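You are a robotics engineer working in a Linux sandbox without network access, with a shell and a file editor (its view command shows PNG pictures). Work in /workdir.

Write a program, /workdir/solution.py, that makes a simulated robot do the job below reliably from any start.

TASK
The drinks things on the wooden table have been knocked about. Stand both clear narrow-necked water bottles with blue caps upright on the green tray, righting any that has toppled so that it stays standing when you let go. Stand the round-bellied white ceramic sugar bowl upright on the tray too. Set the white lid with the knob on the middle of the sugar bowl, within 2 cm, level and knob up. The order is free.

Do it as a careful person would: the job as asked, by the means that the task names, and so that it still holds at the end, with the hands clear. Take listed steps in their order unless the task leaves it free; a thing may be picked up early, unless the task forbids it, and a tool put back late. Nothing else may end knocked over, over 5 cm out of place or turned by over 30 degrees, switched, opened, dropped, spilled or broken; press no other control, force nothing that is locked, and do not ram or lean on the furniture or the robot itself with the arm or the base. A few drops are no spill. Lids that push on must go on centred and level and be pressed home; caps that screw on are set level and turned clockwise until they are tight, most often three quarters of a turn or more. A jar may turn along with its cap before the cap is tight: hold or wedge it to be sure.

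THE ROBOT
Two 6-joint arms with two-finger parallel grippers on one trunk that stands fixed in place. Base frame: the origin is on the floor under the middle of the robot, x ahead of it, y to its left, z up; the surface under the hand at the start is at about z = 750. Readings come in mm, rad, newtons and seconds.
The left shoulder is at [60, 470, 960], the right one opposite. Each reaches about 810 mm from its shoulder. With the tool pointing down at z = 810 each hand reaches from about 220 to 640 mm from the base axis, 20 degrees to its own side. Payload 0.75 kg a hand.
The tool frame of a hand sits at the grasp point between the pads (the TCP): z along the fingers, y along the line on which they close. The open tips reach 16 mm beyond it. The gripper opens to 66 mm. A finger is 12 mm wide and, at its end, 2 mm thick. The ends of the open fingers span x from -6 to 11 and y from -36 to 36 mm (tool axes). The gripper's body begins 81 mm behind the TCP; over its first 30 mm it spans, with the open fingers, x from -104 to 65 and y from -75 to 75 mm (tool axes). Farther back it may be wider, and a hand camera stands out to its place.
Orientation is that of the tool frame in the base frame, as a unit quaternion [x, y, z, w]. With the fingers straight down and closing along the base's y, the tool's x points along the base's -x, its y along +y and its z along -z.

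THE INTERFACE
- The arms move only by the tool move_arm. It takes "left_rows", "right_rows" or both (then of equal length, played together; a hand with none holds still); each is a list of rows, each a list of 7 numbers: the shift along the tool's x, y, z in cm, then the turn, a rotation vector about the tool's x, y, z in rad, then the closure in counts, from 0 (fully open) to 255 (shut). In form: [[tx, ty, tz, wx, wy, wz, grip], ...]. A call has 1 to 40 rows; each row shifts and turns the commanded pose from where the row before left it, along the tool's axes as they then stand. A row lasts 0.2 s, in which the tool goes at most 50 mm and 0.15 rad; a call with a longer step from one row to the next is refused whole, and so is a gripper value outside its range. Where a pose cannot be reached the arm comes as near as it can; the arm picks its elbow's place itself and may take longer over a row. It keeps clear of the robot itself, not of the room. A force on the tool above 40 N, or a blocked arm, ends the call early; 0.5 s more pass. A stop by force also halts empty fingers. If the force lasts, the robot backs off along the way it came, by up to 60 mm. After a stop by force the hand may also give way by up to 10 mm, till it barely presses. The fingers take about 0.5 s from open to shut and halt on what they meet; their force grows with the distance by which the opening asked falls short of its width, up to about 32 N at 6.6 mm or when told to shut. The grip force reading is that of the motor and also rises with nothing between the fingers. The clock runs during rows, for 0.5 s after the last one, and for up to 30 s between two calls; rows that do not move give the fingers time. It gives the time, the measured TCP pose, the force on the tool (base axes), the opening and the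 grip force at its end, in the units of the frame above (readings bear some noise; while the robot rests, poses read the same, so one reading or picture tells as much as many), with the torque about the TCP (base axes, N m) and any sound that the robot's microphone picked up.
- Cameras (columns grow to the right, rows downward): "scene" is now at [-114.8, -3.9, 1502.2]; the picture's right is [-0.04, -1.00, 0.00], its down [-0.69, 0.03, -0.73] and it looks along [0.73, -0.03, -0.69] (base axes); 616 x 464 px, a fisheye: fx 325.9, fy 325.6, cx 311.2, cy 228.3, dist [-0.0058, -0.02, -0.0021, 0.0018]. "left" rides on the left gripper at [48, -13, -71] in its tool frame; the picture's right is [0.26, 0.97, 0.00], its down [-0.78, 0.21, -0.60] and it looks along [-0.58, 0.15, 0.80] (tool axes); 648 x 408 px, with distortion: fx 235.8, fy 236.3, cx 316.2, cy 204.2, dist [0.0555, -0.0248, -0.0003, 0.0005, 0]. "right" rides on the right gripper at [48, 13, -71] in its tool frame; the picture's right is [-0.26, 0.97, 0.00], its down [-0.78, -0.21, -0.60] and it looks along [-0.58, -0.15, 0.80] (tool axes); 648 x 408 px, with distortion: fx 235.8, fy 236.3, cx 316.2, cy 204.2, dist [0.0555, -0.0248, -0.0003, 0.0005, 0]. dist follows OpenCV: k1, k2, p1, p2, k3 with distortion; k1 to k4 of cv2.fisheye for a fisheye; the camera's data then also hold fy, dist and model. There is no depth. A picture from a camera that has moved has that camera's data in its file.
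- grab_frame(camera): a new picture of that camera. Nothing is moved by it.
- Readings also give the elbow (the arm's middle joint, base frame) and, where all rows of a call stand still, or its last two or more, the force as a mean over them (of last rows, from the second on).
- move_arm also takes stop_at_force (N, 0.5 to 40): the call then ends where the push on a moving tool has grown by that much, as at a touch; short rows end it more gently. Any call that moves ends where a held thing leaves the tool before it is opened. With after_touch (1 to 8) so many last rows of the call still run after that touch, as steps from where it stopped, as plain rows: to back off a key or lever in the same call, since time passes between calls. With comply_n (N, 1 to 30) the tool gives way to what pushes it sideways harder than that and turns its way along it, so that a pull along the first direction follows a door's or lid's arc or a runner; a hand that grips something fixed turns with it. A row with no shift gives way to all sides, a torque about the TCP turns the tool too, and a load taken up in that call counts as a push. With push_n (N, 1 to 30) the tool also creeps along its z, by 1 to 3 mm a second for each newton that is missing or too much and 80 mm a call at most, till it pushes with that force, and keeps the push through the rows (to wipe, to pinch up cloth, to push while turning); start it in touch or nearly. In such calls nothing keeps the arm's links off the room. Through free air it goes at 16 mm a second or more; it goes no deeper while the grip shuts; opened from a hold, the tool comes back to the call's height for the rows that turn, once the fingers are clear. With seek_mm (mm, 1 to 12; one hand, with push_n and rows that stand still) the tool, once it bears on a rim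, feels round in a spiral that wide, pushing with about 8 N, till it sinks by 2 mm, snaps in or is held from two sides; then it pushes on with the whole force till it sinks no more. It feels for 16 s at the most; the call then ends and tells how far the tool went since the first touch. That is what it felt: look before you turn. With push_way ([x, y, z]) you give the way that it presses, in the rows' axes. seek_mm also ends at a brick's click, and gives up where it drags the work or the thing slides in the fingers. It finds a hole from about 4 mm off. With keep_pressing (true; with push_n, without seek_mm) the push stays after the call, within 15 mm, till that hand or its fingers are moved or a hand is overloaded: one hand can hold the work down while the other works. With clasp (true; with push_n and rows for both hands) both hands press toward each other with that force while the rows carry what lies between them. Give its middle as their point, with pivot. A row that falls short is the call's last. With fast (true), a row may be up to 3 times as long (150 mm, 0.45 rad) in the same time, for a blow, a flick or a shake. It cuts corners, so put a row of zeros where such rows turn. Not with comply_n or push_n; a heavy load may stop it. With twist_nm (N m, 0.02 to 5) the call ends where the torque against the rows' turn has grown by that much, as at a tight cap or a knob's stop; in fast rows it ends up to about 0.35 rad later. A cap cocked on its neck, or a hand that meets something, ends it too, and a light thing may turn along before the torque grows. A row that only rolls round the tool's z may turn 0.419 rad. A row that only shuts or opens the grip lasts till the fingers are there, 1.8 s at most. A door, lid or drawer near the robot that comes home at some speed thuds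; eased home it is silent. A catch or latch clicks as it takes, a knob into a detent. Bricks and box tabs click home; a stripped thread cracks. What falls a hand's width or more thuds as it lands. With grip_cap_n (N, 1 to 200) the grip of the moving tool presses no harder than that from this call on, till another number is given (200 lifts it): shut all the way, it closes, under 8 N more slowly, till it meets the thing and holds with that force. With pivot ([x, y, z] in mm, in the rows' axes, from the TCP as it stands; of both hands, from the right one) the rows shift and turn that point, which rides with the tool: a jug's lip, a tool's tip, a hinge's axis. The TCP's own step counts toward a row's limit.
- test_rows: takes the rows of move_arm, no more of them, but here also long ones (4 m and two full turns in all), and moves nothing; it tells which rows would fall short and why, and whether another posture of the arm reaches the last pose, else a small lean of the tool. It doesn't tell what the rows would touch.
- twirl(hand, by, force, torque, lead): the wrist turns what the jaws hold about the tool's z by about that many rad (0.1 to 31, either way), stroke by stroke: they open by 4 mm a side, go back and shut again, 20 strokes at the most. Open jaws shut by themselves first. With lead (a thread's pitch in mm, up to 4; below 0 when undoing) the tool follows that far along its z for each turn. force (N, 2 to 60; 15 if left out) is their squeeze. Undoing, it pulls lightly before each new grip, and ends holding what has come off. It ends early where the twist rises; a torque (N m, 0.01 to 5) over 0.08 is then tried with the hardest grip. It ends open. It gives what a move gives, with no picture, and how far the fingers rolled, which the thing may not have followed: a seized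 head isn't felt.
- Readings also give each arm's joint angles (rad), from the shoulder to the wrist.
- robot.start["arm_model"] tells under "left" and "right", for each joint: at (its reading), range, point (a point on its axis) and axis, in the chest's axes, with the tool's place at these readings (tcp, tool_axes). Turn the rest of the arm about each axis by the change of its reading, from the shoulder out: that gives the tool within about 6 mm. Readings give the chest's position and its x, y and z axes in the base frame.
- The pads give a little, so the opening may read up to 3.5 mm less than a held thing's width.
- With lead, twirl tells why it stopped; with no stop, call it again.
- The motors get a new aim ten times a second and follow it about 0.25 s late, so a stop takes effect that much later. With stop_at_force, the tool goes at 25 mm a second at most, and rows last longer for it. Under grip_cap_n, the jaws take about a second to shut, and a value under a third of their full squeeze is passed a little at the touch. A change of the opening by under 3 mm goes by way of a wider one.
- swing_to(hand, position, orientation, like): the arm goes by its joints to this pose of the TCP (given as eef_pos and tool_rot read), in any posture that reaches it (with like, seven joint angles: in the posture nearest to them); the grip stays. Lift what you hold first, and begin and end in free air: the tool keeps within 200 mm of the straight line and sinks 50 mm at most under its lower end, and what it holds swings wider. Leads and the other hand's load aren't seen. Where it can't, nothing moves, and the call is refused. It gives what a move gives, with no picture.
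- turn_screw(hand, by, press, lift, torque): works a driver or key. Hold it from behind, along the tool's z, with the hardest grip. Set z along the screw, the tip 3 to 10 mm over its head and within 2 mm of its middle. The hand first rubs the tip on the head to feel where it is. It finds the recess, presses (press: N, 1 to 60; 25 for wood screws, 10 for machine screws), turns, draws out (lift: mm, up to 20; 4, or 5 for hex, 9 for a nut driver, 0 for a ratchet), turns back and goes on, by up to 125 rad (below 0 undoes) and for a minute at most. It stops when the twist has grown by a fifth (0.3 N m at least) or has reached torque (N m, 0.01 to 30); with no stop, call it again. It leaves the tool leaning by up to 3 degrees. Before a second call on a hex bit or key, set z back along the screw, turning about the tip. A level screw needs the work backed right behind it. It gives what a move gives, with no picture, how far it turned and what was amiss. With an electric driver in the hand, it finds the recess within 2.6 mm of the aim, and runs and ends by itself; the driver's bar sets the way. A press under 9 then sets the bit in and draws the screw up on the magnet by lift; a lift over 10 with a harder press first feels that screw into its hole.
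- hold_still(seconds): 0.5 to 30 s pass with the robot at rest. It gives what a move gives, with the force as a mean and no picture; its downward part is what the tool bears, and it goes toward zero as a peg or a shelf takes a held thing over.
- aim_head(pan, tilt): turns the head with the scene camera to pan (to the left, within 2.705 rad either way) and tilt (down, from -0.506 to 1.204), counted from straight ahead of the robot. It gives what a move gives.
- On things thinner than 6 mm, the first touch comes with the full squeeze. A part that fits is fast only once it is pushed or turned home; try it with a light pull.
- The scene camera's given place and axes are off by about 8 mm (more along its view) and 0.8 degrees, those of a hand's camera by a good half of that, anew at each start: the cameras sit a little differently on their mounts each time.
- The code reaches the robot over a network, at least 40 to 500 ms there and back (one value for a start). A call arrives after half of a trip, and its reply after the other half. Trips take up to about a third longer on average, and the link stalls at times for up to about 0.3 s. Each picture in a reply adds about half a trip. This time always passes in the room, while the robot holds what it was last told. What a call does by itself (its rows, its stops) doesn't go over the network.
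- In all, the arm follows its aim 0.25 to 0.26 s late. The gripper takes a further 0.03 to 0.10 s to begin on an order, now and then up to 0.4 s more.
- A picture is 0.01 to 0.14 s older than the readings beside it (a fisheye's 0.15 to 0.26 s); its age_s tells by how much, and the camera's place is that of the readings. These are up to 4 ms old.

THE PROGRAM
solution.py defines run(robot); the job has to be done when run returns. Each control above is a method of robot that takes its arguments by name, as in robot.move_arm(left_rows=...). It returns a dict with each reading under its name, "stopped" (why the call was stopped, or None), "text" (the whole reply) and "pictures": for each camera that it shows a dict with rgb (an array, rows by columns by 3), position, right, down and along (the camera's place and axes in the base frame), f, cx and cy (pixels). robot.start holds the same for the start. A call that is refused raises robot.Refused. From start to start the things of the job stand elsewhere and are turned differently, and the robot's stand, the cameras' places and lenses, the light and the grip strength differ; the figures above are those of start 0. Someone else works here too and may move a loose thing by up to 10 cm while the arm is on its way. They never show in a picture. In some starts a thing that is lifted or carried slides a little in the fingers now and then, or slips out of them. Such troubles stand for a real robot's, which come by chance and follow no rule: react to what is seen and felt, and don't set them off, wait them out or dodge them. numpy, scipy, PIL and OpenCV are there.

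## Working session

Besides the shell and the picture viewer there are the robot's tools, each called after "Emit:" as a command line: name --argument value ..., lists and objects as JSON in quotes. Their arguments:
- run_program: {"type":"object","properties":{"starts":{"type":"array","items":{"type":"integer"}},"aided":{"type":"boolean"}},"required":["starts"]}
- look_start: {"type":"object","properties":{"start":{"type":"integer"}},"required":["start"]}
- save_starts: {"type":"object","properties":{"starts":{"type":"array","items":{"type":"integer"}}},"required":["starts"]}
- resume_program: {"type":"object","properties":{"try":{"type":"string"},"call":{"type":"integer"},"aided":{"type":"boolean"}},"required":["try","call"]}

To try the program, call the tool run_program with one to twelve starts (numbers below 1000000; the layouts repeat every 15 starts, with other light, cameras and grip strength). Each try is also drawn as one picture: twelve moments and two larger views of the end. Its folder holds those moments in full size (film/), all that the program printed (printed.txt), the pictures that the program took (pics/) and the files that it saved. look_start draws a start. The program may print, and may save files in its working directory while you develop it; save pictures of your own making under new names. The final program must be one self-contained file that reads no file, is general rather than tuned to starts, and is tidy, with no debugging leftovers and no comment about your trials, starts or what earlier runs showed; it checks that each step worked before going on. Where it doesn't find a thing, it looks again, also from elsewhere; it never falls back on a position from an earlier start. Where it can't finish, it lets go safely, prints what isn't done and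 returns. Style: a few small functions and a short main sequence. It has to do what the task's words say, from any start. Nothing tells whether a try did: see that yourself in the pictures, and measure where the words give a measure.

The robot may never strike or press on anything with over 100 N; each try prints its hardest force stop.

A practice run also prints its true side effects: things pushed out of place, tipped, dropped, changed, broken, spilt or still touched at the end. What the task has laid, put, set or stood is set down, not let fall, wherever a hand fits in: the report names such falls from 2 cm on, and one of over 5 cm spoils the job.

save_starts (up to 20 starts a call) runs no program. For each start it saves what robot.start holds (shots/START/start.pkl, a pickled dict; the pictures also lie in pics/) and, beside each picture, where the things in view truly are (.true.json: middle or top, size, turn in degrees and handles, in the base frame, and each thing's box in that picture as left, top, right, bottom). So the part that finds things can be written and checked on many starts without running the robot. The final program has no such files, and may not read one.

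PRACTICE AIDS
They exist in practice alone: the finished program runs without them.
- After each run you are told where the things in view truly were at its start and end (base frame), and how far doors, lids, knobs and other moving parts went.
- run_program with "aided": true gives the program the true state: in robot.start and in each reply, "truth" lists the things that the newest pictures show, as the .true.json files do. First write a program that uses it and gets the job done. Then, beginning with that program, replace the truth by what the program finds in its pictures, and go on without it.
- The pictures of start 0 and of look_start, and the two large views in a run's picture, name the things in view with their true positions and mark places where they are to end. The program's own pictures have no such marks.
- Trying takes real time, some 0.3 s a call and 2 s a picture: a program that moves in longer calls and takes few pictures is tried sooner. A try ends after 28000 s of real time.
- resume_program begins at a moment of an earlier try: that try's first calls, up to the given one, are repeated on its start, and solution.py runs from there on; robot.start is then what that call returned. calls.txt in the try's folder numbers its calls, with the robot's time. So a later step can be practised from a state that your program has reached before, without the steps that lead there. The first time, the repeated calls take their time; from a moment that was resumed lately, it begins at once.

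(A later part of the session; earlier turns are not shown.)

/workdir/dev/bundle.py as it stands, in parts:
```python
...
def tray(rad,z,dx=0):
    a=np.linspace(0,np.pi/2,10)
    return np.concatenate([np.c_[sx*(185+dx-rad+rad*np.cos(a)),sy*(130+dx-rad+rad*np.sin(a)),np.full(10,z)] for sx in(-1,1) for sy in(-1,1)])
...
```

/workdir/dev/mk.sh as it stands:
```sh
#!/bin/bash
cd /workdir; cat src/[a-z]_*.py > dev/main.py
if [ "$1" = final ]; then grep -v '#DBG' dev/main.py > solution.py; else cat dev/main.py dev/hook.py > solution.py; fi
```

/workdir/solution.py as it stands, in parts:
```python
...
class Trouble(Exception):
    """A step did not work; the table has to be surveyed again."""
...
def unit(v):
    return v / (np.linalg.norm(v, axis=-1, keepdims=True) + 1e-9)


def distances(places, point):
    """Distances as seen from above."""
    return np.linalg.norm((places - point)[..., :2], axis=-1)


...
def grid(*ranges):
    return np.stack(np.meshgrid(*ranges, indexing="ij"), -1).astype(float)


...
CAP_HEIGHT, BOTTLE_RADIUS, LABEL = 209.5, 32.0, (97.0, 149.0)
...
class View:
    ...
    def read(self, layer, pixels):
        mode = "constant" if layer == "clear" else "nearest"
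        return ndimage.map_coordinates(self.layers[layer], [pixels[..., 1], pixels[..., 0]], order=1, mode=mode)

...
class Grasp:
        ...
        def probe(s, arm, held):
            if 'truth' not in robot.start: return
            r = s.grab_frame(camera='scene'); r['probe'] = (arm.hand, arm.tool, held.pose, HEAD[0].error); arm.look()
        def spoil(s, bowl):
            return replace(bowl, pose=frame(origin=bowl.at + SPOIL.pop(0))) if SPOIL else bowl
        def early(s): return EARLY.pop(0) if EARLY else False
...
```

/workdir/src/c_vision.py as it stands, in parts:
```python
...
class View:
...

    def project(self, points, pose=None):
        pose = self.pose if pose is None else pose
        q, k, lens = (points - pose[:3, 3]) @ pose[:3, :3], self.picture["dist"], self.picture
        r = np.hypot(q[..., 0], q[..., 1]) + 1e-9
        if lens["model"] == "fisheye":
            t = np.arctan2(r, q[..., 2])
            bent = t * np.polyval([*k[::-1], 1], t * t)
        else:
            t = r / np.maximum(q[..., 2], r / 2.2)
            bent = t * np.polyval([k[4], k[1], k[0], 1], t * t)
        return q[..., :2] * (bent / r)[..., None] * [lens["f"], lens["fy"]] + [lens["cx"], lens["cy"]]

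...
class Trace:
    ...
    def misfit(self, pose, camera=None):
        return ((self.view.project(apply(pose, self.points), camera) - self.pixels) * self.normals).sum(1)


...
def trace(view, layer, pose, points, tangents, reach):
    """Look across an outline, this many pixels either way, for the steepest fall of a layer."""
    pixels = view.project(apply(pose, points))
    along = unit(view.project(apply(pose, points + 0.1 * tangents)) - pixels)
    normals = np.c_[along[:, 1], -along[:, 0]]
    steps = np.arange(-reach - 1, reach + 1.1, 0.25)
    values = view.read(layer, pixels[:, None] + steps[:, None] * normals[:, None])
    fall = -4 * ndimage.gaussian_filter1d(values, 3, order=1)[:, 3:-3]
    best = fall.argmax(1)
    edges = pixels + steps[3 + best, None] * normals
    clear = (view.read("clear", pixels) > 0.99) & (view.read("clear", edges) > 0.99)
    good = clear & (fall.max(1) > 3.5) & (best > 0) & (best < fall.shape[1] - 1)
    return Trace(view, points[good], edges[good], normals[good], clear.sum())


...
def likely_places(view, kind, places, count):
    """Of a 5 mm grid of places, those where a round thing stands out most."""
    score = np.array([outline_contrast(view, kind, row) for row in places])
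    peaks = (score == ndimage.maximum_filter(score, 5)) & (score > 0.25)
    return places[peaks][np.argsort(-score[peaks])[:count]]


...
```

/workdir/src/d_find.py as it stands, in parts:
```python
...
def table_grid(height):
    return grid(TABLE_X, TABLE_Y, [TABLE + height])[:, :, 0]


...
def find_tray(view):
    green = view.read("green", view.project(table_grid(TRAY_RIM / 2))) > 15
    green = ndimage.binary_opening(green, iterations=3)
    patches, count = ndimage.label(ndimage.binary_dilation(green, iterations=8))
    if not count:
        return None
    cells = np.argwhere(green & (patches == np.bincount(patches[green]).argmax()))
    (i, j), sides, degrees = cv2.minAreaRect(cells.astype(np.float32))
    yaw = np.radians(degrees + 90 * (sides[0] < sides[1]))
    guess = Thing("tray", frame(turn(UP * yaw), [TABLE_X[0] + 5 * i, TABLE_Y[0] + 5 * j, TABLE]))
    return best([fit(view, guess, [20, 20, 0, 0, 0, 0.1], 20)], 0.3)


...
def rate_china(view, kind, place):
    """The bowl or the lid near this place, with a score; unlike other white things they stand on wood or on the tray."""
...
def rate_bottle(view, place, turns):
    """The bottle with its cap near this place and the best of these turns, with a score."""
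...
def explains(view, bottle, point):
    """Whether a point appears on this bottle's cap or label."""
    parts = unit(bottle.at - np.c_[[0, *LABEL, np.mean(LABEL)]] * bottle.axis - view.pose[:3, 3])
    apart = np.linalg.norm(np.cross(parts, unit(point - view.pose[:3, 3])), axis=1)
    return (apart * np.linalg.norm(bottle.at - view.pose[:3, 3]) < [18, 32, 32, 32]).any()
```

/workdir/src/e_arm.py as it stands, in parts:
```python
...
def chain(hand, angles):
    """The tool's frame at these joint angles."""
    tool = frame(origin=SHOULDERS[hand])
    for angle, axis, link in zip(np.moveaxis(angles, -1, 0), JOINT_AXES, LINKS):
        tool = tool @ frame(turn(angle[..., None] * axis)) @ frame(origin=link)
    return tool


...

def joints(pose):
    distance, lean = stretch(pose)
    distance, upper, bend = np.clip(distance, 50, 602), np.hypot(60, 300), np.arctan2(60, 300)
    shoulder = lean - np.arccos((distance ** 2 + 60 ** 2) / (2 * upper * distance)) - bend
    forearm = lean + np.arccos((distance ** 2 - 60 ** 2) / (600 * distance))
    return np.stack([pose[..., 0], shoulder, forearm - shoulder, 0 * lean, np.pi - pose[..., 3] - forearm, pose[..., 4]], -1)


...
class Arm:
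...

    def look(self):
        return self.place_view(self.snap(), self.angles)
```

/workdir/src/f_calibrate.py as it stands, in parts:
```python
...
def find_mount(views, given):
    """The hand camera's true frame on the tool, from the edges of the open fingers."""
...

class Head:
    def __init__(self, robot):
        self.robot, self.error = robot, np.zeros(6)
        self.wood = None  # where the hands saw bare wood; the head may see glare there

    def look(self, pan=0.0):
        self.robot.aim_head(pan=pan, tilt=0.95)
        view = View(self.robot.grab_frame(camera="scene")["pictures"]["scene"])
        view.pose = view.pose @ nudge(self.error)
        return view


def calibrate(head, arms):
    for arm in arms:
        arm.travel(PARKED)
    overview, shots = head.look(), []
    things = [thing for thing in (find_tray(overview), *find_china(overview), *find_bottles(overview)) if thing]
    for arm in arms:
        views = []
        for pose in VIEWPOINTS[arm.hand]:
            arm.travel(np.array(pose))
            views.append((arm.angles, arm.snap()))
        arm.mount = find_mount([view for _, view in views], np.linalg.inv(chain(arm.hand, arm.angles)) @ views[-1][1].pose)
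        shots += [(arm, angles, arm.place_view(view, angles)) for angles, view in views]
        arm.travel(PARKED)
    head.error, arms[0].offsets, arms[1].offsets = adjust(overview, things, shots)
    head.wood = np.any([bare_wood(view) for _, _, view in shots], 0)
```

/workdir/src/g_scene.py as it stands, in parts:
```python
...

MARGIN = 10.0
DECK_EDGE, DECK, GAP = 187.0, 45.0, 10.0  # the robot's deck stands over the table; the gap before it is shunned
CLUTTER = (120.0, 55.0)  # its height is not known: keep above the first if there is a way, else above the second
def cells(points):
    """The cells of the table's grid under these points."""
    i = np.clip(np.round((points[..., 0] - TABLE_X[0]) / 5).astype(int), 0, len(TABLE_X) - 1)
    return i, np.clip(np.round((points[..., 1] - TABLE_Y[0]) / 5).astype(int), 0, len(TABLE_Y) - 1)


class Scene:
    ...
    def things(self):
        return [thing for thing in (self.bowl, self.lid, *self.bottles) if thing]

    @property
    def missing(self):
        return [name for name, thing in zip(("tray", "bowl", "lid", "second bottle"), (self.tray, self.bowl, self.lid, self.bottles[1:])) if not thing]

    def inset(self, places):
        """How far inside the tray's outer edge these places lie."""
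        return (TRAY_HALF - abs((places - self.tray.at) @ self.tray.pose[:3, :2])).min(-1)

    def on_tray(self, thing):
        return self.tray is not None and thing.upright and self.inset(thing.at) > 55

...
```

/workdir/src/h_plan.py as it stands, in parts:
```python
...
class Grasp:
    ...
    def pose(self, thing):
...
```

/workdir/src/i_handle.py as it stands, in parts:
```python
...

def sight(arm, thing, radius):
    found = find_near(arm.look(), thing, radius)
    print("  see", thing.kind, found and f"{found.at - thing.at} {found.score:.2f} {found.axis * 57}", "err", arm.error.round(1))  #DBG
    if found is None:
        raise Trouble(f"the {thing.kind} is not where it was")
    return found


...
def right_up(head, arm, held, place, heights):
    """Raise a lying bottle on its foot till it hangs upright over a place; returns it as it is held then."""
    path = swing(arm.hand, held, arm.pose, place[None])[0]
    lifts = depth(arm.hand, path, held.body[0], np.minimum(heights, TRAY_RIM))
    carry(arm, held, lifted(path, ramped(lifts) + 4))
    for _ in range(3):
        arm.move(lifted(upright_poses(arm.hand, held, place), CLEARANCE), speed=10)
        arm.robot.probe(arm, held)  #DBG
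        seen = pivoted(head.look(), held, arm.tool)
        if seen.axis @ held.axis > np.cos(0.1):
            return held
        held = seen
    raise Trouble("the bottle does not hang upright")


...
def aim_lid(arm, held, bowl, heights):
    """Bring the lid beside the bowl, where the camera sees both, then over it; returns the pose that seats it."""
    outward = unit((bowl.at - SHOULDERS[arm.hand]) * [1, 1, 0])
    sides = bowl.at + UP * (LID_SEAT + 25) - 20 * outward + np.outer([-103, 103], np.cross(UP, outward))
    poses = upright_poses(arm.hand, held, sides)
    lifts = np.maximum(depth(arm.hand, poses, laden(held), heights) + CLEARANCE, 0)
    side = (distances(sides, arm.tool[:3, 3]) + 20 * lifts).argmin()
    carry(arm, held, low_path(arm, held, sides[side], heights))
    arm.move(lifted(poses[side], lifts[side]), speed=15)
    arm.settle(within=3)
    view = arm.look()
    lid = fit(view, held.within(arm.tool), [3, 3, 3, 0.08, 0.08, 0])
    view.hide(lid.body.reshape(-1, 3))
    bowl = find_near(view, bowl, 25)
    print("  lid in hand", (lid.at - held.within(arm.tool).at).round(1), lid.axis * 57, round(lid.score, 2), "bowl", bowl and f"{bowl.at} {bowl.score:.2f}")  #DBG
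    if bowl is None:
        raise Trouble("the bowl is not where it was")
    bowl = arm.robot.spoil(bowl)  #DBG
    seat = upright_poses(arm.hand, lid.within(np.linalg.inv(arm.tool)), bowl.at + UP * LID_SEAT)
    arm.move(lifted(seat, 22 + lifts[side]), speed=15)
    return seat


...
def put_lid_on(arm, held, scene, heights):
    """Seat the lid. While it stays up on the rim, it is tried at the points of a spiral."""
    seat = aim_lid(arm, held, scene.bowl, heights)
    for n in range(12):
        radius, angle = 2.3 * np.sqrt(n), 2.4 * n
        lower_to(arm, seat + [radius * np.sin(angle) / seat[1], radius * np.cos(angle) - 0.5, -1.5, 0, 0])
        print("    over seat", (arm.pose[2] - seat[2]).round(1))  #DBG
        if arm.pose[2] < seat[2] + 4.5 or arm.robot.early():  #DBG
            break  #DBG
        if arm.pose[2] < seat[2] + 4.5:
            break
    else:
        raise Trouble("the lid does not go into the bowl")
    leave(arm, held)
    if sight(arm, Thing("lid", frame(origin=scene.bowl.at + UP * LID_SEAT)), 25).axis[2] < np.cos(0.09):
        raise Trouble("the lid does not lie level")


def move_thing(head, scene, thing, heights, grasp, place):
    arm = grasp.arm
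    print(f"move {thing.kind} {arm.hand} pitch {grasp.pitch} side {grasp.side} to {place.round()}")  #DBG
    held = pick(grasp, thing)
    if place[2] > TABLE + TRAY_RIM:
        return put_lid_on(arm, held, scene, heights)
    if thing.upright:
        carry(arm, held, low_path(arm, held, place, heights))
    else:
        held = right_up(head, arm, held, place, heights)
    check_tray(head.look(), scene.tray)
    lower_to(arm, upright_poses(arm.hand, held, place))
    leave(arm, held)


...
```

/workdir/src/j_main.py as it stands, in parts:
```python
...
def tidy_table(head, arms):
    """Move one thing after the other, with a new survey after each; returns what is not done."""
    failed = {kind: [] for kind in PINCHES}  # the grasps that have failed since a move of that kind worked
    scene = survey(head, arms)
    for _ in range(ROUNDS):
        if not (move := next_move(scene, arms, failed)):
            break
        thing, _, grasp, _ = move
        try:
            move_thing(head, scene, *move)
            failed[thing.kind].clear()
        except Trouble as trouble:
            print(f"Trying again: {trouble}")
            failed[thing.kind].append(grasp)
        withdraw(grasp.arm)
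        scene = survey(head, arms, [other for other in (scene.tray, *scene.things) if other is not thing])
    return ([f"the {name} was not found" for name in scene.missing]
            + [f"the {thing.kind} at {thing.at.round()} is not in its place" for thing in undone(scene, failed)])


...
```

```bash
cd /workdir && dev/mk.sh final && wc -l solution.py && (python -m pyflakes solution.py 2>&1 | head); awk 'length>120 {print FILENAME":"FNR": "$0}' src/*.py | grep -v '#DBG'; python - <<'E'
import ast,re
s=open('/workdir/solution.py').read();t=ast.parse(s)
names={n.name for n in ast.walk(t) if isinstance(n,(ast.FunctionDef,ast.ClassDef))}|{x.id for n in t.body if isinstance(n,ast.Assign) for x in ast.walk(n) if isinstance(x,ast.Name) and isinstance(x.ctx,ast.Store)}|{a.asname or a.name for n in t.body if isinstance(n,(ast.Import,ast.ImportFrom)) for a in n.names}
print('unused',[n for n in names if len(re.findall(r'\b'+n+r'\b',s))<2])
for f in ast.walk(t):
    if isinstance(f,ast.FunctionDef):
        st={x.id for x in ast.walk(f) if isinstance(x,ast.Name) and isinstance(x.ctx,ast.Store)}|{a.arg for a in f.args.args}
        ld={x.id for x in ast.walk(f) if isinstance(x,ast.Name) and isinstance(x.ctx,ast.Load)}
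        if st-ld-{'_','self'}: print(f.name,st-ld)
        if st&names: print('shadow',f.name,st&names)
E
```

```text
1158 solution.py
python3.13: No module named pyflakes
src/c_vision.py:10:         self.layers = {"white": np.minimum(r, b), "blue": b - 1.4 * r, "green": 150 * (g - np.maximum(r, 0.8 * b)) / (g + r + 10),
src/d_find.py:49:     """The bowl or the lid near this place, with a score; unlike other white things they stand on wood or on the tray."""
src/d_find.py:61:     bowls, lids = ([rate_china(view, kind, place) for place in likely_places(view, kind, table_grid(0), 6)] for kind in ("bowl", "lid"))
src/d_find.py:83:     found = [rate_bottle(view, place, turns) for height, turns in ((CAP_HEIGHT, np.eye(3)[None]), (BOTTLE_RADIUS, headings))
src/e_arm.py:55:     return np.stack([pose[..., 0], shoulder, forearm - shoulder, 0 * lean, np.pi - pose[..., 3] - forearm, pose[..., 4]], -1)
src/f_calibrate.py:34:         cameras = [chain(arm.hand, angles + offsets[arm.hand] + play) @ arm.mount for (arm, angles, _), play in zip(shots, rest)]
src/f_calibrate.py:39:         return np.concatenate([found.misfit(thing.pose, camera) for camera, row in zip(cameras, traces) for thing, found in zip(placed, row)])
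src/f_calibrate.py:46:         traces = [[trace_thing(view, thing, min(reach, 4) if view is overview else reach) for thing in placed] for view in views]
src/f_calibrate.py:74:         arm.mount = find_mount([view for _, view in views], np.linalg.inv(chain(arm.hand, arm.angles)) @ views[-1][1].pose)
src/g_scene.py:53:         return [name for name, thing in zip(("tray", "bowl", "lid", "second bottle"), (self.tray, self.bowl, self.lid, self.bottles[1:])) if not thing]
src/g_scene.py:80:         return ndimage.maximum_filter(heights, footprint=np.hypot(*grid(range(-2, 3), range(-2, 3)).T) <= MARGIN / 5 + 0.3)
src/h_plan.py:92:     room = np.min([np.full(len(places), 135)] + [distances(places, other.at) for other in scene.things if other is not thing], 0)
src/h_plan.py:94:     return places, room + np.minimum(scene.inset(places), 90) + out_of_the_way - 0.4 * distances(places, SHOULDERS[server])
src/j_main.py:11:     return things + sorted((bottle for bottle in scene.bottles if not scene.on_tray(bottle)), key=lambda bottle: not bottle.upright)
unused ['run']
shadow solve {'error', 'move', 'misfit'}
shadow tray_edge {'inset'}
shadow outline {'pose'}
shadow trace {'pose', 'best'}
shadow outline_contrast {'kind', 'sight', 'circle', 'profile'}
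shadow likely_places {'kind'}
shadow label_contrast {'sight'}
shadow best {'things'}
shadow find_tray {'cells'}
shadow hollowness {'at'}
shadow rate_china {'kind'}
shadow find_china {'kind'}
shadow explains {'apart'}
shadow chain {'tool', 'hand', 'axis'}
shadow backed {'pose'}
shadow lifted {'pose'}
shadow apart {'pose'}
shadow stretch {'pose'}
shadow joints {'pose'}
shadow reachable {'pose'}
shadow pose_for {'hand'}
shadow raised {'pose'}
shadow adjust {'things', 'play'}
shadow calibrate {'pose', 'things'}
shadow survey {'pose'}
shadow depth {'heights', 'hand'}
shadow accessible {'kind', 'heights', 'hand'}
shadow upright_poses {'held', 'hand'}
shadow laden {'held'}
shadow swing {'pose', 'foot', 'held', 'hand'}
shadow relay_places {'heights'}
shadow grasps {'pose', 'heights'}
shadow rate_places {'heights', 'held', 'hand'}
shadow plan {'heights'}
shadow route {'move'}
shadow low_path {'heights', 'held'}
shadow carry {'held'}
shadow pivoted {'tool', 'held'}
shadow right_up {'heights', 'held'}
shadow aim_lid {'heights', 'held'}
shadow lower_to {'pose'}
shadow leave {'held'}
shadow put_lid_on {'heights', 'held'}
shadow move_thing {'heights', 'held'}
shadow undone {'things'}
shadow next_move {'heights'}
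shadow tidy_table {'kind', 'move'}
shadow body {'circle'}
shadow project {'pose'}
shadow misfit {'pose'}
shadow __init__ {'hand'}
shadow move {'pose'}
shadow settle {'within'}
shadow travel {'pose'}
shadow unpack {'play'}
shadow recall {'things'}
shadow heights {'heights', 'body'}
shadow pose {'axis'}
```

```bash
cd /workdir && python - <<'E'
import sys; sys.path.insert(0,'dev'); from sub import *
cut('c_vision.py','        self.layers = {','\n    def project','''        self.layers = {
            "white": np.minimum(r, b),
            "blue": b - 1.4 * r,
            "green": 150 * (g - np.maximum(r, 0.8 * b)) / (g + r + 10),
            "dark": -60 * np.log(np.maximum(r, b) + 30),
            "label": b,
            "wood": (r - b) / (r + b + 20),
            "clear": np.pad(np.ones_like(r)[3:-3, 3:-3], 3),
        }
''')
sub('c_vision.py','''    best = fall.argmax(1)
    edges = pixels + steps[3 + best, None] * normals
''','''    steepest = fall.argmax(1)
    edges = pixels + steps[3 + steepest, None] * normals
''')
sub('c_vision.py','(best > 0) & (best < fall.shape[1] - 1)','(steepest > 0) & (steepest < fall.shape[1] - 1)')
s=open('src/c_vision.py').read().replace('sight','ray');open('src/c_vision.py','w').write(s)
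sub('d_find.py','''    """The bowl or the lid near this place, with a score; unlike other white things they stand on wood or on the tray."""''',
'''    """The bowl or the lid near this place, with a score; unlike heaped things they have wood or tray round them."""''')
sub('d_find.py','''    bowls, lids = ([rate_china(view, kind, place) for place in likely_places(view, kind, table_grid(0), 6)] for kind in ("bowl", "lid"))
''','''    bowls, lids = ([rate_china(view, kind, place) for place in likely_places(view, kind, table_grid(0), 6)]
                   for kind in ("bowl", "lid"))
''')
sub('d_find.py','''    found = [rate_bottle(view, place, turns) for height, turns in ((CAP_HEIGHT, np.eye(3)[None]), (BOTTLE_RADIUS, headings))
''','''    found = [rate_bottle(view, place, turns)
             for height, turns in ((CAP_HEIGHT, np.eye(3)[None]), (BOTTLE_RADIUS, headings))
''')
sub('d_find.py','''    cells = np.argwhere(green & (patches == np.bincount(patches[green]).argmax()))
    (i, j), sides, degrees = cv2.minAreaRect(cells.astype(np.float32))''','''    largest = np.argwhere(green & (patches == np.bincount(patches[green]).argmax()))
    (i, j), sides, degrees = cv2.minAreaRect(largest.astype(np.float32))''')
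sub('d_find.py','''    apart = np.linalg.norm(np.cross(parts, unit(point - view.pose[:3, 3])), axis=1)
    return (apart * ''','''    angles = np.linalg.norm(np.cross(parts, unit(point - view.pose[:3, 3])), axis=1)
    return (angles * ''')
sub('e_arm.py','''    return np.stack([pose[..., 0], shoulder, forearm - shoulder, 0 * lean, np.pi - pose[..., 3] - forearm, pose[..., 4]], -1)
''','''    heading, _, _, pitch, roll = np.moveaxis(pose, -1, 0)
    return np.stack([heading, shoulder, forearm - shoulder, 0 * lean, np.pi - pitch - forearm, roll], -1)
''')
sub('e_arm.py','def joints(pose):\n','def joints(pose):\n    """The joint angles of a pose, with the forearm not rolled."""\n')
sub('f_calibrate.py','''        cameras = [chain(arm.hand, angles + offsets[arm.hand] + play) @ arm.mount for (arm, angles, _), play in zip(shots, rest)]
''','''        cameras = [chain(arm.hand, angles + offsets[arm.hand] + play) @ arm.mount
                   for (arm, angles, _), play in zip(shots, rest)]
''')
sub('f_calibrate.py','''        return np.concatenate([found.misfit(thing.pose, camera) for camera, row in zip(cameras, traces) for thing, found in zip(placed, row)])
''','''        return np.concatenate([found.misfit(thing.pose, camera)
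                               for camera, row in zip(cameras, traces) for thing, found in zip(placed, row)])
''')
sub('f_calibrate.py','''for thing in placed] for view in views]
''','''for thing in placed]
                  for view in views]
''')
sub('f_calibrate.py','''        arm.mount = find_mount([view for _, view in views], np.linalg.inv(chain(arm.hand, arm.angles)) @ views[-1][1].pose)
''','''        given = np.linalg.inv(chain(arm.hand, arm.angles)) @ views[-1][1].pose
        arm.mount = find_mount([view for _, view in views], given)
''')
sub('f_calibrate.py','''    def look(self, pan=0.0):
        self.robot.aim_head(pan=pan, tilt=0.95)''','''    def look(self):
        self.robot.aim_head(pan=0.0, tilt=0.95)''')
sub('f_calibrate.py','''class Head:
''','''class Head:
    """The scene camera, with the error of its mount taken out."""

''')
sub('f_calibrate.py','''def calibrate(head, arms):
''','''def calibrate(head, arms):
    """Look at the things with the head and with both hands, and make the three cameras agree."""
''')
sub('f_calibrate.py','''if thing]
    for arm in arms:
        views = []''','''if thing]
    if not things:
        raise Trouble("none of the things is in sight")
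    for arm in arms:
        views = []''')
sub('g_scene.py','''        return [name for name, thing in zip(("tray", "bowl", "lid", "second bottle"), (self.tray, self.bowl, self.lid, self.bottles[1:])) if not thing]
''','''        found = {"the tray": self.tray, "the bowl": self.bowl, "the lid": self.lid, "a bottle": self.bottles[1:]}
        return [name for name in found if not found[name]]
''')
sub('j_main.py','f"the {name} was not found"','f"{name} was not found"')
sub('g_scene.py','''        return ndimage.maximum_filter(heights, footprint=np.hypot(*grid(range(-2, 3), range(-2, 3)).T) <= MARGIN / 5 + 0.3)
''','''        return ndimage.maximum_filter(heights, footprint=MARGIN)
''')
sub('g_scene.py','MARGIN = 10.0\n','MARGIN = np.hypot(*grid(range(-2, 3), range(-2, 3)).T) < 2.3  # the cells within about 10 mm of a cell\n')
sub('h_plan.py','''    room = np.min([np.full(len(places), 135)] + [distances(places, other.at) for other in scene.things if other is not thing], 0)
''','''    gaps = [distances(places, other.at) for other in scene.things if other is not thing]
    room = np.min([np.full(len(places), 135), *gaps], 0) + np.minimum(scene.inset(places), 90)
''')
sub('h_plan.py','return places, room + np.minimum(scene.inset(places), 90) + out_of_the_way','return places, room + out_of_the_way')
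sub('j_main.py','''    return things + sorted((bottle for bottle in scene.bottles if not scene.on_tray(bottle)), key=lambda bottle: not bottle.upright)
''','''    bottles = [bottle for bottle in scene.bottles if not scene.on_tray(bottle)]
    return things + sorted(bottles, key=lambda bottle: not bottle.upright)
''')
sub('i_handle.py','def sight(arm, thing, radius):\n','def sight(arm, thing, radius):\n    """The thing as the hand\'s camera sees it, within this radius of where it is expected."""\n')
sub('i_handle.py','def move_thing(head, scene, thing, heights, grasp, place):\n','def move_thing(head, scene, thing, heights, grasp, place):\n    """Pick a thing up, bring it upright to its place and set it down there."""\n')
sub('i_handle.py','''        if arm.pose[2] < seat[2] + 4.5 or arm.robot.early():  #DBG
            break  #DBG
''','')
sub('i_handle.py','''    bowl = arm.robot.spoil(bowl)  #DBG
''','')
sub('i_handle.py','''        arm.robot.probe(arm, held)  #DBG
''','')
E
dev/mk.sh final; awk 'length>120' solution.py; grep -c DBG solution.py; sed -n '/^def sight/,$p' solution.py | sed -n '1,400p' | head -130 | tail -95
```

```text
0
    options = [(points - slide * UP) @ turn(0.012 * slide * hinge).T for slide in range(0, 30, 2)]
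    seen = max(options, key=lambda option: china[view.covered(pinch + option)].sum())
    return points[:, 2].min() - seen[:, 2].min()


def carry(arm, held, path):
    """Follow a path piece by piece, watching the load and making up for its sag."""
    arm.move(path[0], speed=10)
    arm.settle(within=4)
    for piece in [path[:1], *np.array_split(path[1:], (len(path) + 1) // 3)]:
        arm.follow(lifted(piece, arm.sag))
        check_hold(arm, held)
        if held.kind == "bowl":
            arm.sag = bowl_sag(arm.look(), held.within(arm.tool), arm.tool[:3, 3])


def pivoted(view, held, tool):
    """A held bottle as the view shows it, for it may have pivoted between the pads."""
    turns = turn(np.outer(np.radians(np.arange(-40, 41)), [0, 1, 0])) @ held.pose[:3, :3]
    contrast = label_contrast(view, held.within(tool).at, turns[:, :, 2] @ tool[:3, :3].T)
    return replace(held, pose=frame(turns[contrast.argmax()], held.at)) if contrast.max() > 40 else held


def right_up(head, arm, held, place, heights):
    """Raise a lying bottle on its foot till it hangs upright over a place; returns it as it is held then."""
    path = swing(arm.hand, held, arm.pose, place[None])[0]
    lifts = depth(arm.hand, path, held.body[0], np.minimum(heights, TRAY_RIM))
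    carry(arm, held, lifted(path, ramped(lifts) + 4))
    for _ in range(3):
        arm.move(lifted(upright_poses(arm.hand, held, place), CLEARANCE), speed=10)
        seen = pivoted(head.look(), held, arm.tool)
        if seen.axis @ held.axis > np.cos(0.1):
            return held
        held = seen
    raise Trouble("the bottle does not hang upright")


def check_tray(view, tray):
    found = find_tray(view)
    if found and distances(found.at, tray.at) > 20 and found.score > fit(view, tray, ON_TABLE).score:
        raise Trouble("the tray is not where it was")


def aim_lid(arm, held, bowl, heights):
    """Bring the lid beside the bowl, where the camera sees both, then over it; returns the pose that seats it."""
    outward = unit((bowl.at - SHOULDERS[arm.hand]) * [1, 1, 0])
    sides = bowl.at + UP * (LID_SEAT + 25) - 20 * outward + np.outer([-103, 103], np.cross(UP, outward))
    poses = upright_poses(arm.hand, held, sides)
    lifts = np.maximum(depth(arm.hand, poses, laden(held), heights) + CLEARANCE, 0)
    side = (distances(sides, arm.tool[:3, 3]) + 20 * lifts).argmin()
    carry(arm, held, low_path(arm, held, sides[side], heights))
    arm.move(lifted(poses[side], lifts[side]), speed=15)
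    arm.settle(within=3)
    view = arm.look()
    lid = fit(view, held.within(arm.tool), [3, 3, 3, 0.08, 0.08, 0])
    view.hide(lid.body.reshape(-1, 3))
    bowl = find_near(view, bowl, 25)
    if bowl is None:
        raise Trouble("the bowl is not where it was")
    seat = upright_poses(arm.hand, lid.within(np.linalg.inv(arm.tool)), bowl.at + UP * LID_SEAT)
    arm.move(lifted(seat, 22 + lifts[side]), speed=15)
    return seat


def set_down(arm):
    """Lower the hand till what it holds bears on something, and take the pressure off."""
    lags = []
    while arm.holding and arm.pose[2] > TABLE and arm.push < 17 and (len(lags) < 4 or lags[-1] - lags[-4] < 9):
        arm.steer(lifted(arm.pose, -4)[None])
        lags.append(arm.error[2])
    arm.steer(arm.reached[None])


def let_go(arm, opening):
    """Open the fingers gently."""
    arm.set_fingers(max(arm.opening - 2, 0))
    arm.set_fingers(min(arm.opening + 12, OPEN), rows=3)
    arm.set_fingers(opening)


def lower_to(arm, pose):
    arm.move(lifted(pose, 14 + arm.sag), speed=10)
    arm.settle()
    set_down(arm)


def leave(arm, held):
    check_hold(arm, held)
    let_go(arm, PINCHES[held.kind].opening)
    arm.move(backed(lifted(arm.pose, 3), STANDOFF), speed=12)


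def put_lid_on(arm, held, scene, heights):
    """Seat the lid. While it stays up on the rim, it is tried at the points of a spiral."""
    seat = aim_lid(arm, held, scene.bowl, heights)
```

```bash
cd /workdir && python -m py_compile solution.py && cp solution.py dev/final_v1.py && md5sum solution.py
```

```text
6c8117cd60e8e937994f0e282346bfcd  solution.py
```

Emit:
run_program --starts '[203,204,205,206,207,208,209,216]'

```text
start 203: the program ran to its end; ended at 742 s after 406 calls; force stops 0; side effects: none; picture: runs/020_start203/film.png
truly, at the start (base frame, mm): water bottle middle [390.0, 0.0, 782.0], turned 1.0 degrees; canteen tray top [708.0, 190.0, 754.0], turned 4.0 degrees; water bottle middle [264.0, -202.0, 856.0], turned -99.0 degrees; sugar bowl middle [312.0, 398.0, 782.0], turned 140.0 degrees; sugar bowl lid middle [401.0, 148.0, 768.0], turned -90.0 degrees; lid middle [264.0, -202.0, 960.0], turned -99.0 degrees; lid middle [393.0, -103.0, 782.0], turned 1.0 degrees; paper cup middle [320.0, 590.0, 805.0], turned -110.0 degrees; cup lid middle [528.0, -140.0, 765.0], turned -68.0 degrees; cup lid middle [528.0, -140.0, 759.0], turned 75.0 degrees; cup lid middle [531.0, -202.0, 782.0], turned -161.0 degrees; cup lid middle [528.0, -235.0, 759.0], turned 123.0 degrees; cup lid middle [617.0, -166.0, 771.0], turned -166.0 degrees
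truly, at the end (base frame, mm): water bottle middle [727.0, 254.0, 860.0], turned 79.0 degrees; canteen tray top [708.0, 190.0, 754.0], turned 4.0 degrees; water bottle middle [631.0, 98.0, 860.0], turned -63.0 degrees; sugar bowl middle [589.0, 238.0, 786.0], turned 127.0 degrees; sugar bowl lid middle [590.0, 238.0, 830.0], turned -70.0 degrees; paper cup middle [320.0, 590.0, 805.0], turned -110.0 degrees; small basket lid middle [550.0, 796.0, 1036.0], turned -88.0 degrees; paper cup middle [300.0, 750.0, 805.0], turned -90.0 degrees; small lidded basket middle [550.0, 796.0, 992.0], turned -88.0 degrees; cup lid middle [528.0, -435.0, 765.0], turned -110.0 degrees; medium basket lid middle [550.0, 788.0, 948.0], turned -94.0 degrees; cup lid middle [528.0, -435.0, 759.0], turned -83.0 degrees; cup lid middle [557.0, -528.0, 782.0], turned -75.0 degrees
truly, parts that move: near box clip turns from 0 (shut) to 100 (open) degrees: -0 at the start, -0 to -0 on the way, -0 at the end

start 204: the program ran to its end; ended at 619 s after 336 calls; force stops 0; side effects: none; picture: runs/020_start204/film.png
truly, at the start (base frame, mm): water bottle middle [340.0, 0.0, 782.0], turned 1.0 degrees; canteen tray top [678.0, 219.0, 754.0], turned -173.0 degrees; water bottle middle [272.0, -43.0, 856.0], turned -72.0 degrees; sugar bowl middle [274.0, 359.0, 782.0], turned -7.0 degrees; sugar bowl lid middle [351.0, 148.0, 768.0], turned -90.0 degrees; lid middle [272.0, -43.0, 960.0], turned -72.0 degrees; lid middle [343.0, -103.0, 782.0], turned 1.0 degrees; cup lid middle [478.0, -140.0, 765.0], turned -68.0 degrees; cup lid middle [478.0, -140.0, 759.0], turned 75.0 degrees; cup lid middle [481.0, -202.0, 782.0], turned -161.0 degrees; paper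 cup middle [270.0, 590.0, 805.0], turned -110.0 degrees; cup lid middle [478.0, -235.0, 759.0], turned 123.0 degrees; cup lid middle [567.0, -166.0, 771.0], turned -166.0 degrees; cup lid middle [609.0, -83.0, 765.0], turned -143.0 degrees; cup lid middle [609.0, -83.0, 759.0], turned 141.0 degrees; cup lid middle [582.0, -224.0, 799.0], turned -157.0 degrees
truly, at the end (base frame, mm): water bottle middle [571.0, 132.0, 860.0], turned 85.0 degrees; canteen tray top [678.0, 219.0, 754.0], turned -173.0 degrees; water bottle middle [698.0, 288.0, 860.0], turned -18.0 degrees; sugar bowl middle [546.0, 272.0, 786.0], turned -6.0 degrees; sugar bowl lid middle [547.0, 272.0, 830.0], turned -65.0 degrees; paper cup middle [270.0, 590.0, 805.0], turned -110.0 degrees; small basket lid middle [500.0, 796.0, 1036.0], turned -88.0 degrees; small lidded basket middle [500.0, 796.0, 992.0], turned -88.0 degrees; cup lid middle [478.0, -435.0, 765.0], turned -110.0 degrees; cup lid middle [507.0, -528.0, 782.0], turned -75.0 degrees; medium basket lid middle [500.0, 788.0, 948.0], turned -94.0 degrees; cup lid middle [478.0, -435.0, 759.0], turned -83.0 degrees; cup lid middle [478.0, -551.0, 759.0], turned -41.0 degrees; cup lid middle [560.0, -460.0, 801.0], turned -154.0 degrees; near box clip middle [624.0, 652.0, 911.0], turned to -0.0 degrees (shut 0.0, open 100.0); paper cup middle [250.0, 750.0, 805.0], turned -90.0 degrees
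truly, parts that move: near box clip turns from 0 (shut) to 100 (open) degrees: -0 at the start, -0 to -0 on the way, -0 at the end

start 205: the program ran to its end; ended at 1062 s after 486 calls; force stops 0; side effects: none; picture: runs/020_start205/film.png
truly, at the start (base frame, mm): water bottle middle [343.0, -49.0, 782.0], turned 2.0 degrees; canteen tray top [664.0, 148.0, 754.0], turned -7.0 degrees; water bottle middle [318.0, -188.0, 856.0], turned -96.0 degrees; sugar bowl middle [315.0, 279.0, 782.0], turned 28.0 degrees; sugar bowl lid middle [351.0, 98.0, 768.0], turned -90.0 degrees; lid middle [318.0, -188.0, 960.0], turned -96.0 degrees; lid middle [347.0, -153.0, 782.0], turned 2.0 degrees; cup lid middle [478.0, -190.0, 765.0], turned -68.0 degrees; cup lid middle [478.0, -190.0, 759.0], turned 75.0 degrees; cup lid middle [481.0, -252.0, 782.0], turned -161.0 degrees; cup lid middle [567.0, -216.0, 771.0], turned -166.0 degrees; cup lid middle [478.0, -285.0, 759.0], turned 123.0 degrees; cup lid middle [609.0, -133.0, 765.0], turned -143.0 degrees; cup lid middle [609.0, -133.0, 759.0], turned 141.0 degrees; cup lid middle [582.0, -274.0, 799.0], turned -157.0 degrees; cup lid middle [590.0, -238.0, 759.0], turned -179.0 degrees
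truly, at the end (base frame, mm): water bottle middle [618.0, 98.0, 860.0], turned 92.0 degrees; canteen tray top [664.0, 148.0, 754.0], turned -7.0 degrees; water bottle middle [705.0, 206.0, 860.0], turned -46.0 degrees; sugar bowl middle [553.0, 219.0, 786.0], turned 36.0 degrees; sugar bowl lid middle [554.0, 219.0, 830.0], turned -66.0 degrees; paper cup middle [270.0, 540.0, 805.0], turned -110.0 degrees; small basket lid middle [500.0, 746.0, 1036.0], turned -88.0 degrees; small lidded basket middle [500.0, 746.0, 992.0], turned -88.0 degrees; medium basket lid middle [500.0, 738.0, 948.0], turned -94.0 degrees; paper cup middle [250.0, 700.0, 805.0], turned -90.0 degrees; medium lidded basket middle [500.0, 738.0, 898.0], turned -94.0 degrees; cup lid middle [478.0, -485.0, 765.0], turned -110.0 degrees; near box clip middle [624.0, 602.0, 911.0], turned to -0.0 degrees (shut 0.0, open 100.0); cup lid middle [478.0, -485.0, 759.0], turned -83.0 degrees; cup lid middle [507.0, -578.0, 782.0], turned -75.0 degrees; cup lid middle [560.0, -510.0, 801.0], turned -154.0 degrees
truly, parts that move: near box clip turns from 0 (shut) to 100 (open) degrees: -0 at the start, -0 to -0 on the way, -0 at the end

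start 206: the program ran to its end; ended at 1075 s after 547 calls; force stops 0; side effects: none; picture: runs/020_start206/film.png
truly, at the start (base frame, mm): water bottle middle [416.0, -50.0, 782.0], turned -170.0 degrees; canteen tray top [714.0, 215.0, 754.0], turned -176.0 degrees; water bottle middle [366.0, -139.0, 856.0], turned 165.0 degrees; sugar bowl middle [300.0, 385.0, 782.0], turned -44.0 degrees; sugar bowl lid middle [401.0, 100.0, 768.0], turned -91.0 degrees; lid middle [366.0, -139.0, 960.0], turned 165.0 degrees; lid middle [435.0, -152.0, 782.0], turned -170.0 degrees; paper cup middle [320.0, 540.0, 805.0], turned -110.0 degrees; cup lid middle [528.0, -190.0, 765.0], turned -68.0 degrees; cup lid middle [528.0, -190.0, 759.0], turned 75.0 degrees; cup lid middle [531.0, -252.0, 782.0], turned -161.0 degrees; cup lid middle [528.0, -285.0, 759.0], turned 123.0 degrees
truly, at the end (base frame, mm): water bottle middle [651.0, 139.0, 860.0], turned 71.0 degrees; canteen tray top [715.0, 215.0, 754.0], turned -176.0 degrees; water bottle middle [723.0, 272.0, 860.0], turned -135.0 degrees; sugar bowl middle [593.0, 266.0, 786.0], turned -47.0 degrees; sugar bowl lid middle [593.0, 266.0, 830.0], turned -65.0 degrees; paper cup middle [320.0, 540.0, 805.0], turned -110.0 degrees; small basket lid middle [550.0, 746.0, 1036.0], turned -88.0 degrees; small lidded basket middle [550.0, 746.0, 992.0], turned -88.0 degrees; paper cup middle [300.0, 700.0, 805.0], turned -90.0 degrees; medium basket lid middle [550.0, 738.0, 948.0], turned -94.0 degrees; cup lid middle [528.0, -485.0, 765.0], turned -110.0 degrees; cup lid middle [528.0, -485.0, 759.0], turned -83.0 degrees; medium lidded basket middle [550.0, 738.0, 898.0], turned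 -94.0 degrees; cup lid middle [557.0, -578.0, 782.0], turned -75.0 degrees
truly, parts that move: near box clip turns from 0 (shut) to 100 (open) degrees: -0 at the start, -0 to -0 on the way, -0 at the end
Trying again: the lid does not go into the bowl

start 207: the program ran to its end; ended at 1162 s after 480 calls; force stops 0; side effects: none; picture: runs/020_start207/film.png
truly, at the start (base frame, mm): water bottle middle [347.0, -49.0, 781.0], turned 3.0 degrees; canteen tray top [660.0, 206.0, 754.0], turned -105.0 degrees; water bottle middle [305.0, -133.0, 856.0], turned -105.0 degrees; sugar bowl middle [274.0, 417.0, 782.0], turned 68.0 degrees; sugar bowl lid middle [351.0, 98.0, 768.0], turned -90.0 degrees; lid middle [305.0, -133.0, 960.0], turned -105.0 degrees; lid middle [352.0, -153.0, 781.0], turned 3.0 degrees; paper cup middle [270.0, 540.0, 805.0], turned -110.0 degrees; near box clip middle [624.0, 602.0, 911.0], turned to -0.0 degrees (shut 0.0, open 100.0); cup lid middle [478.0, -190.0, 765.0], turned -68.0 degrees; cup lid middle [478.0, -190.0, 759.0], turned 75.0 degrees; small basket lid middle [500.0, 746.0, 1036.0], turned -88.0 degrees; medium basket lid middle [500.0, 738.0, 948.0], turned -94.0 degrees; small lidded basket middle [500.0, 746.0, 992.0], turned -88.0 degrees; cup lid middle [481.0, -252.0, 782.0], turned -161.0 degrees; medium lidded basket middle [500.0, 738.0, 898.0], turned -94.0 degrees
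truly, at the end (base frame, mm): water bottle middle [763.0, 305.0, 860.0], turned 65.0 degrees; canteen tray top [660.0, 206.0, 754.0], turned -105.0 degrees; water bottle middle [593.0, 200.0, 860.0], turned -66.0 degrees; sugar bowl middle [626.0, 333.0, 786.0], turned 74.0 degrees; sugar bowl lid middle [627.0, 333.0, 830.0], turned -56.0 degrees; paper cup middle [270.0, 540.0, 805.0], turned -110.0 degrees; small basket lid middle [500.0, 746.0, 1036.0], turned -88.0 degrees; small lidded basket middle [500.0, 746.0, 992.0], turned -88.0 degrees; medium basket lid middle [500.0, 738.0, 948.0], turned -94.0 degrees; paper cup middle [250.0, 700.0, 805.0], turned -90.0 degrees; cup lid middle [478.0, -485.0, 765.0], turned -110.0 degrees; near box clip middle [624.0, 602.0, 911.0], turned to -0.0 degrees (shut 0.0, open 100.0); medium lidded basket middle [500.0, 738.0, 898.0], turned -94.0 degrees; cup lid middle [478.0, -485.0, 759.0], turned -83.0 degrees; cup lid middle [507.0, -578.0, 782.0], turned -75.0 degrees; cup lid middle [560.0, -510.0, 801.0], turned -154.0 degrees
truly, parts that move: near box clip turns from 0 (shut) to 100 (open) degrees: -0 at the start, -0 to -0 on the way, -0 at the end
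Trying again: the bowl is not where it was

start 208: the program ran to its end; ended at 776 s after 372 calls; force stops 0; side effects: none; picture: runs/020_start208/film.png
truly, at the start (base frame, mm): water bottle middle [340.0, 0.0, 782.0], turned 1.0 degrees; canteen tray top [591.0, 245.0, 754.0], turned -89.0 degrees; water bottle middle [300.0, -200.0, 856.0], turned 179.0 degrees; sugar bowl middle [282.0, 337.0, 782.0], turned 120.0 degrees; sugar bowl lid middle [351.0, 148.0, 768.0], turned -90.0 degrees; lid middle [300.0, -200.0, 960.0], turned 179.0 degrees; lid middle [343.0, -103.0, 782.0], turned 1.0 degrees; cup lid middle [478.0, -140.0, 765.0], turned -68.0 degrees; cup lid middle [478.0, -140.0, 759.0], turned 75.0 degrees; cup lid middle [481.0, -202.0, 782.0], turned -161.0 degrees; near box clip middle [624.0, 652.0, 911.0], turned to -0.0 degrees (shut 0.0, open 100.0); paper cup middle [270.0, 590.0, 805.0], turned -110.0 degrees; cup lid middle [478.0, -235.0, 759.0], turned 123.0 degrees; cup lid middle [567.0, -166.0, 771.0], turned -166.0 degrees; canteen tray middle [591.0, 245.0, 761.0], turned -89.0 degrees; cup lid middle [609.0, -83.0, 765.0], turned -143.0 degrees
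truly, at the end (base frame, mm): water bottle middle [529.0, 226.0, 860.0], turned 91.0 degrees; canteen tray top [591.0, 245.0, 754.0], turned -89.0 degrees; water bottle middle [667.0, 368.0, 860.0], turned -116.0 degrees; sugar bowl middle [523.0, 368.0, 786.0], turned 138.0 degrees; sugar bowl lid middle [523.0, 369.0, 830.0], turned -58.0 degrees; paper cup middle [270.0, 590.0, 805.0], turned -110.0 degrees; lid middle [529.0, 226.0, 964.0], turned 91.0 degrees; small basket lid middle [500.0, 796.0, 1036.0], turned -88.0 degrees; cup lid middle [478.0, -435.0, 765.0], turned -110.0 degrees; cup lid middle [507.0, -528.0, 782.0], turned -75.0 degrees; small lidded basket middle [500.0, 796.0, 992.0], turned -88.0 degrees; cup lid middle [478.0, -435.0, 759.0], turned -83.0 degrees; lid middle [667.0, 368.0, 964.0], turned -116.0 degrees; cup lid middle [478.0, -551.0, 759.0], turned -41.0 degrees; cup lid middle [560.0, -460.0, 801.0], turned -154.0 degrees; medium basket lid middle [500.0, 788.0, 948.0], turned -94.0 degrees
truly, parts that move: near box clip turns from 0 (shut) to 100 (open) degrees: -0 at the start, -0 to -0 on the way, -0 at the end

start 209: the program ran to its end; ended at 832 s after 405 calls; force stops 0; side effects: none; picture: runs/020_start209/film.png
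truly, at the start (base frame, mm): water bottle middle [340.0, -100.0, 782.0], turned 1.0 degrees; canteen tray top [691.0, 201.0, 754.0], turned -1.0 degrees; water bottle middle [298.0, -360.0, 856.0], turned -89.0 degrees; sugar bowl middle [303.0, 251.0, 782.0], turned 119.0 degrees; sugar bowl lid middle [351.0, 48.0, 768.0], turned -90.0 degrees; lid middle [343.0, -203.0, 782.0], turned 1.0 degrees; lid middle [298.0, -360.0, 960.0], turned -89.0 degrees; paper cup middle [270.0, 490.0, 805.0], turned -110.0 degrees; cup lid middle [478.0, -240.0, 765.0], turned -68.0 degrees; cup lid middle [478.0, -240.0, 759.0], turned 75.0 degrees; cup lid middle [481.0, -302.0, 782.0], turned -161.0 degrees; near box clip middle [624.0, 552.0, 911.0], turned to -0.0 degrees (shut 0.0, open 100.0)
truly, at the end (base frame, mm): water bottle middle [664.0, 143.0, 860.0], turned 76.0 degrees; canteen tray top [691.0, 201.0, 754.0], turned -1.0 degrees; water bottle middle [719.0, 280.0, 860.0], turned -4.0 degrees; sugar bowl middle [582.0, 260.0, 786.0], turned 132.0 degrees; sugar bowl lid middle [582.0, 259.0, 830.0], turned -58.0 degrees; small basket lid middle [500.0, 696.0, 1036.0], turned -88.0 degrees; small lidded basket middle [500.0, 696.0, 992.0], turned -88.0 degrees; paper cup middle [270.0, 490.0, 805.0], turned -110.0 degrees; medium basket lid middle [500.0, 688.0, 948.0], turned -94.0 degrees; medium lidded basket middle [500.0, 688.0, 898.0], turned -94.0 degrees; paper cup middle [250.0, 650.0, 805.0], turned -90.0 degrees; near box clip middle [624.0, 552.0, 911.0], turned to -0.0 degrees (shut 0.0, open 100.0); large basket lid middle [500.0, 680.0, 849.0], turned -87.0 degrees; cup lid middle [478.0, -535.0, 765.0], turned -110.0 degrees; cup lid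 middle [478.0, -535.0, 759.0], turned -83.0 degrees; cup lid middle [560.0, -560.0, 801.0], turned -154.0 degrees
truly, parts that move: near box clip turns from 0 (shut) to 100 (open) degrees: -0 at the start, -0 to -0 on the way, -0 at the end

start 216: the program ran to its end; ended at 805 s after 410 calls; force stops 0; side effects: none; picture: runs/020_start216/film.png
truly, at the start (base frame, mm): water bottle middle [340.0, -50.0, 782.0], turned 1.0 degrees; canteen tray top [648.0, 127.0, 754.0], turned -2.0 degrees; water bottle middle [230.0, -199.0, 856.0], turned 146.0 degrees; sugar bowl middle [382.0, 380.0, 782.0], turned 61.0 degrees; sugar bowl lid middle [351.0, 98.0, 768.0], turned -90.0 degrees; lid middle [230.0, -199.0, 960.0], turned 146.0 degrees; lid middle [343.0, -153.0, 782.0], turned 1.0 degrees; cup lid middle [478.0, -190.0, 765.0], turned -68.0 degrees; cup lid middle [478.0, -190.0, 759.0], turned 75.0 degrees; cup lid middle [481.0, -252.0, 782.0], turned -161.0 degrees; cup lid middle [609.0, -133.0, 765.0], turned -143.0 degrees; cup lid middle [609.0, -133.0, 759.0], turned 141.0 degrees; cup lid middle [567.0, -216.0, 771.0], turned -166.0 degrees; cup lid middle [478.0, -285.0, 759.0], turned 123.0 degrees; cup lid middle [582.0, -274.0, 799.0], turned -157.0 degrees; cup lid middle [590.0, -238.0, 759.0], turned -179.0 degrees
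truly, at the end (base frame, mm): water bottle middle [523.0, 57.0, 860.0], turned 92.0 degrees; canteen tray top [648.0, 127.0, 754.0], turned -2.0 degrees; water bottle middle [676.0, 189.0, 860.0], turned -176.0 degrees; sugar bowl middle [528.0, 195.0, 786.0], turned 45.0 degrees; sugar bowl lid middle [529.0, 194.0, 830.0], turned -69.0 degrees; paper cup middle [270.0, 540.0, 805.0], turned -110.0 degrees; small basket lid middle [500.0, 746.0, 1036.0], turned -88.0 degrees; small lidded basket middle [500.0, 746.0, 992.0], turned -88.0 degrees; medium basket lid middle [500.0, 738.0, 948.0], turned -94.0 degrees; paper cup middle [250.0, 700.0, 805.0], turned -90.0 degrees; cup lid middle [478.0, -485.0, 765.0], turned -110.0 degrees; cup lid middle [478.0, -485.0, 759.0], turned -83.0 degrees; medium lidded basket middle [500.0, 738.0, 898.0], turned -94.0 degrees; near box clip middle [624.0, 602.0, 911.0], turned to -0.0 degrees (shut 0.0, open 100.0); cup lid middle [507.0, -578.0, 782.0], turned -75.0 degrees; cup lid middle [560.0, -510.0, 801.0], turned -154.0 degrees
truly, parts that move: near box clip turns from 0 (shut) to 100 (open) degrees: -0 at the start, -0 to -0 on the way, -0 at the end
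```

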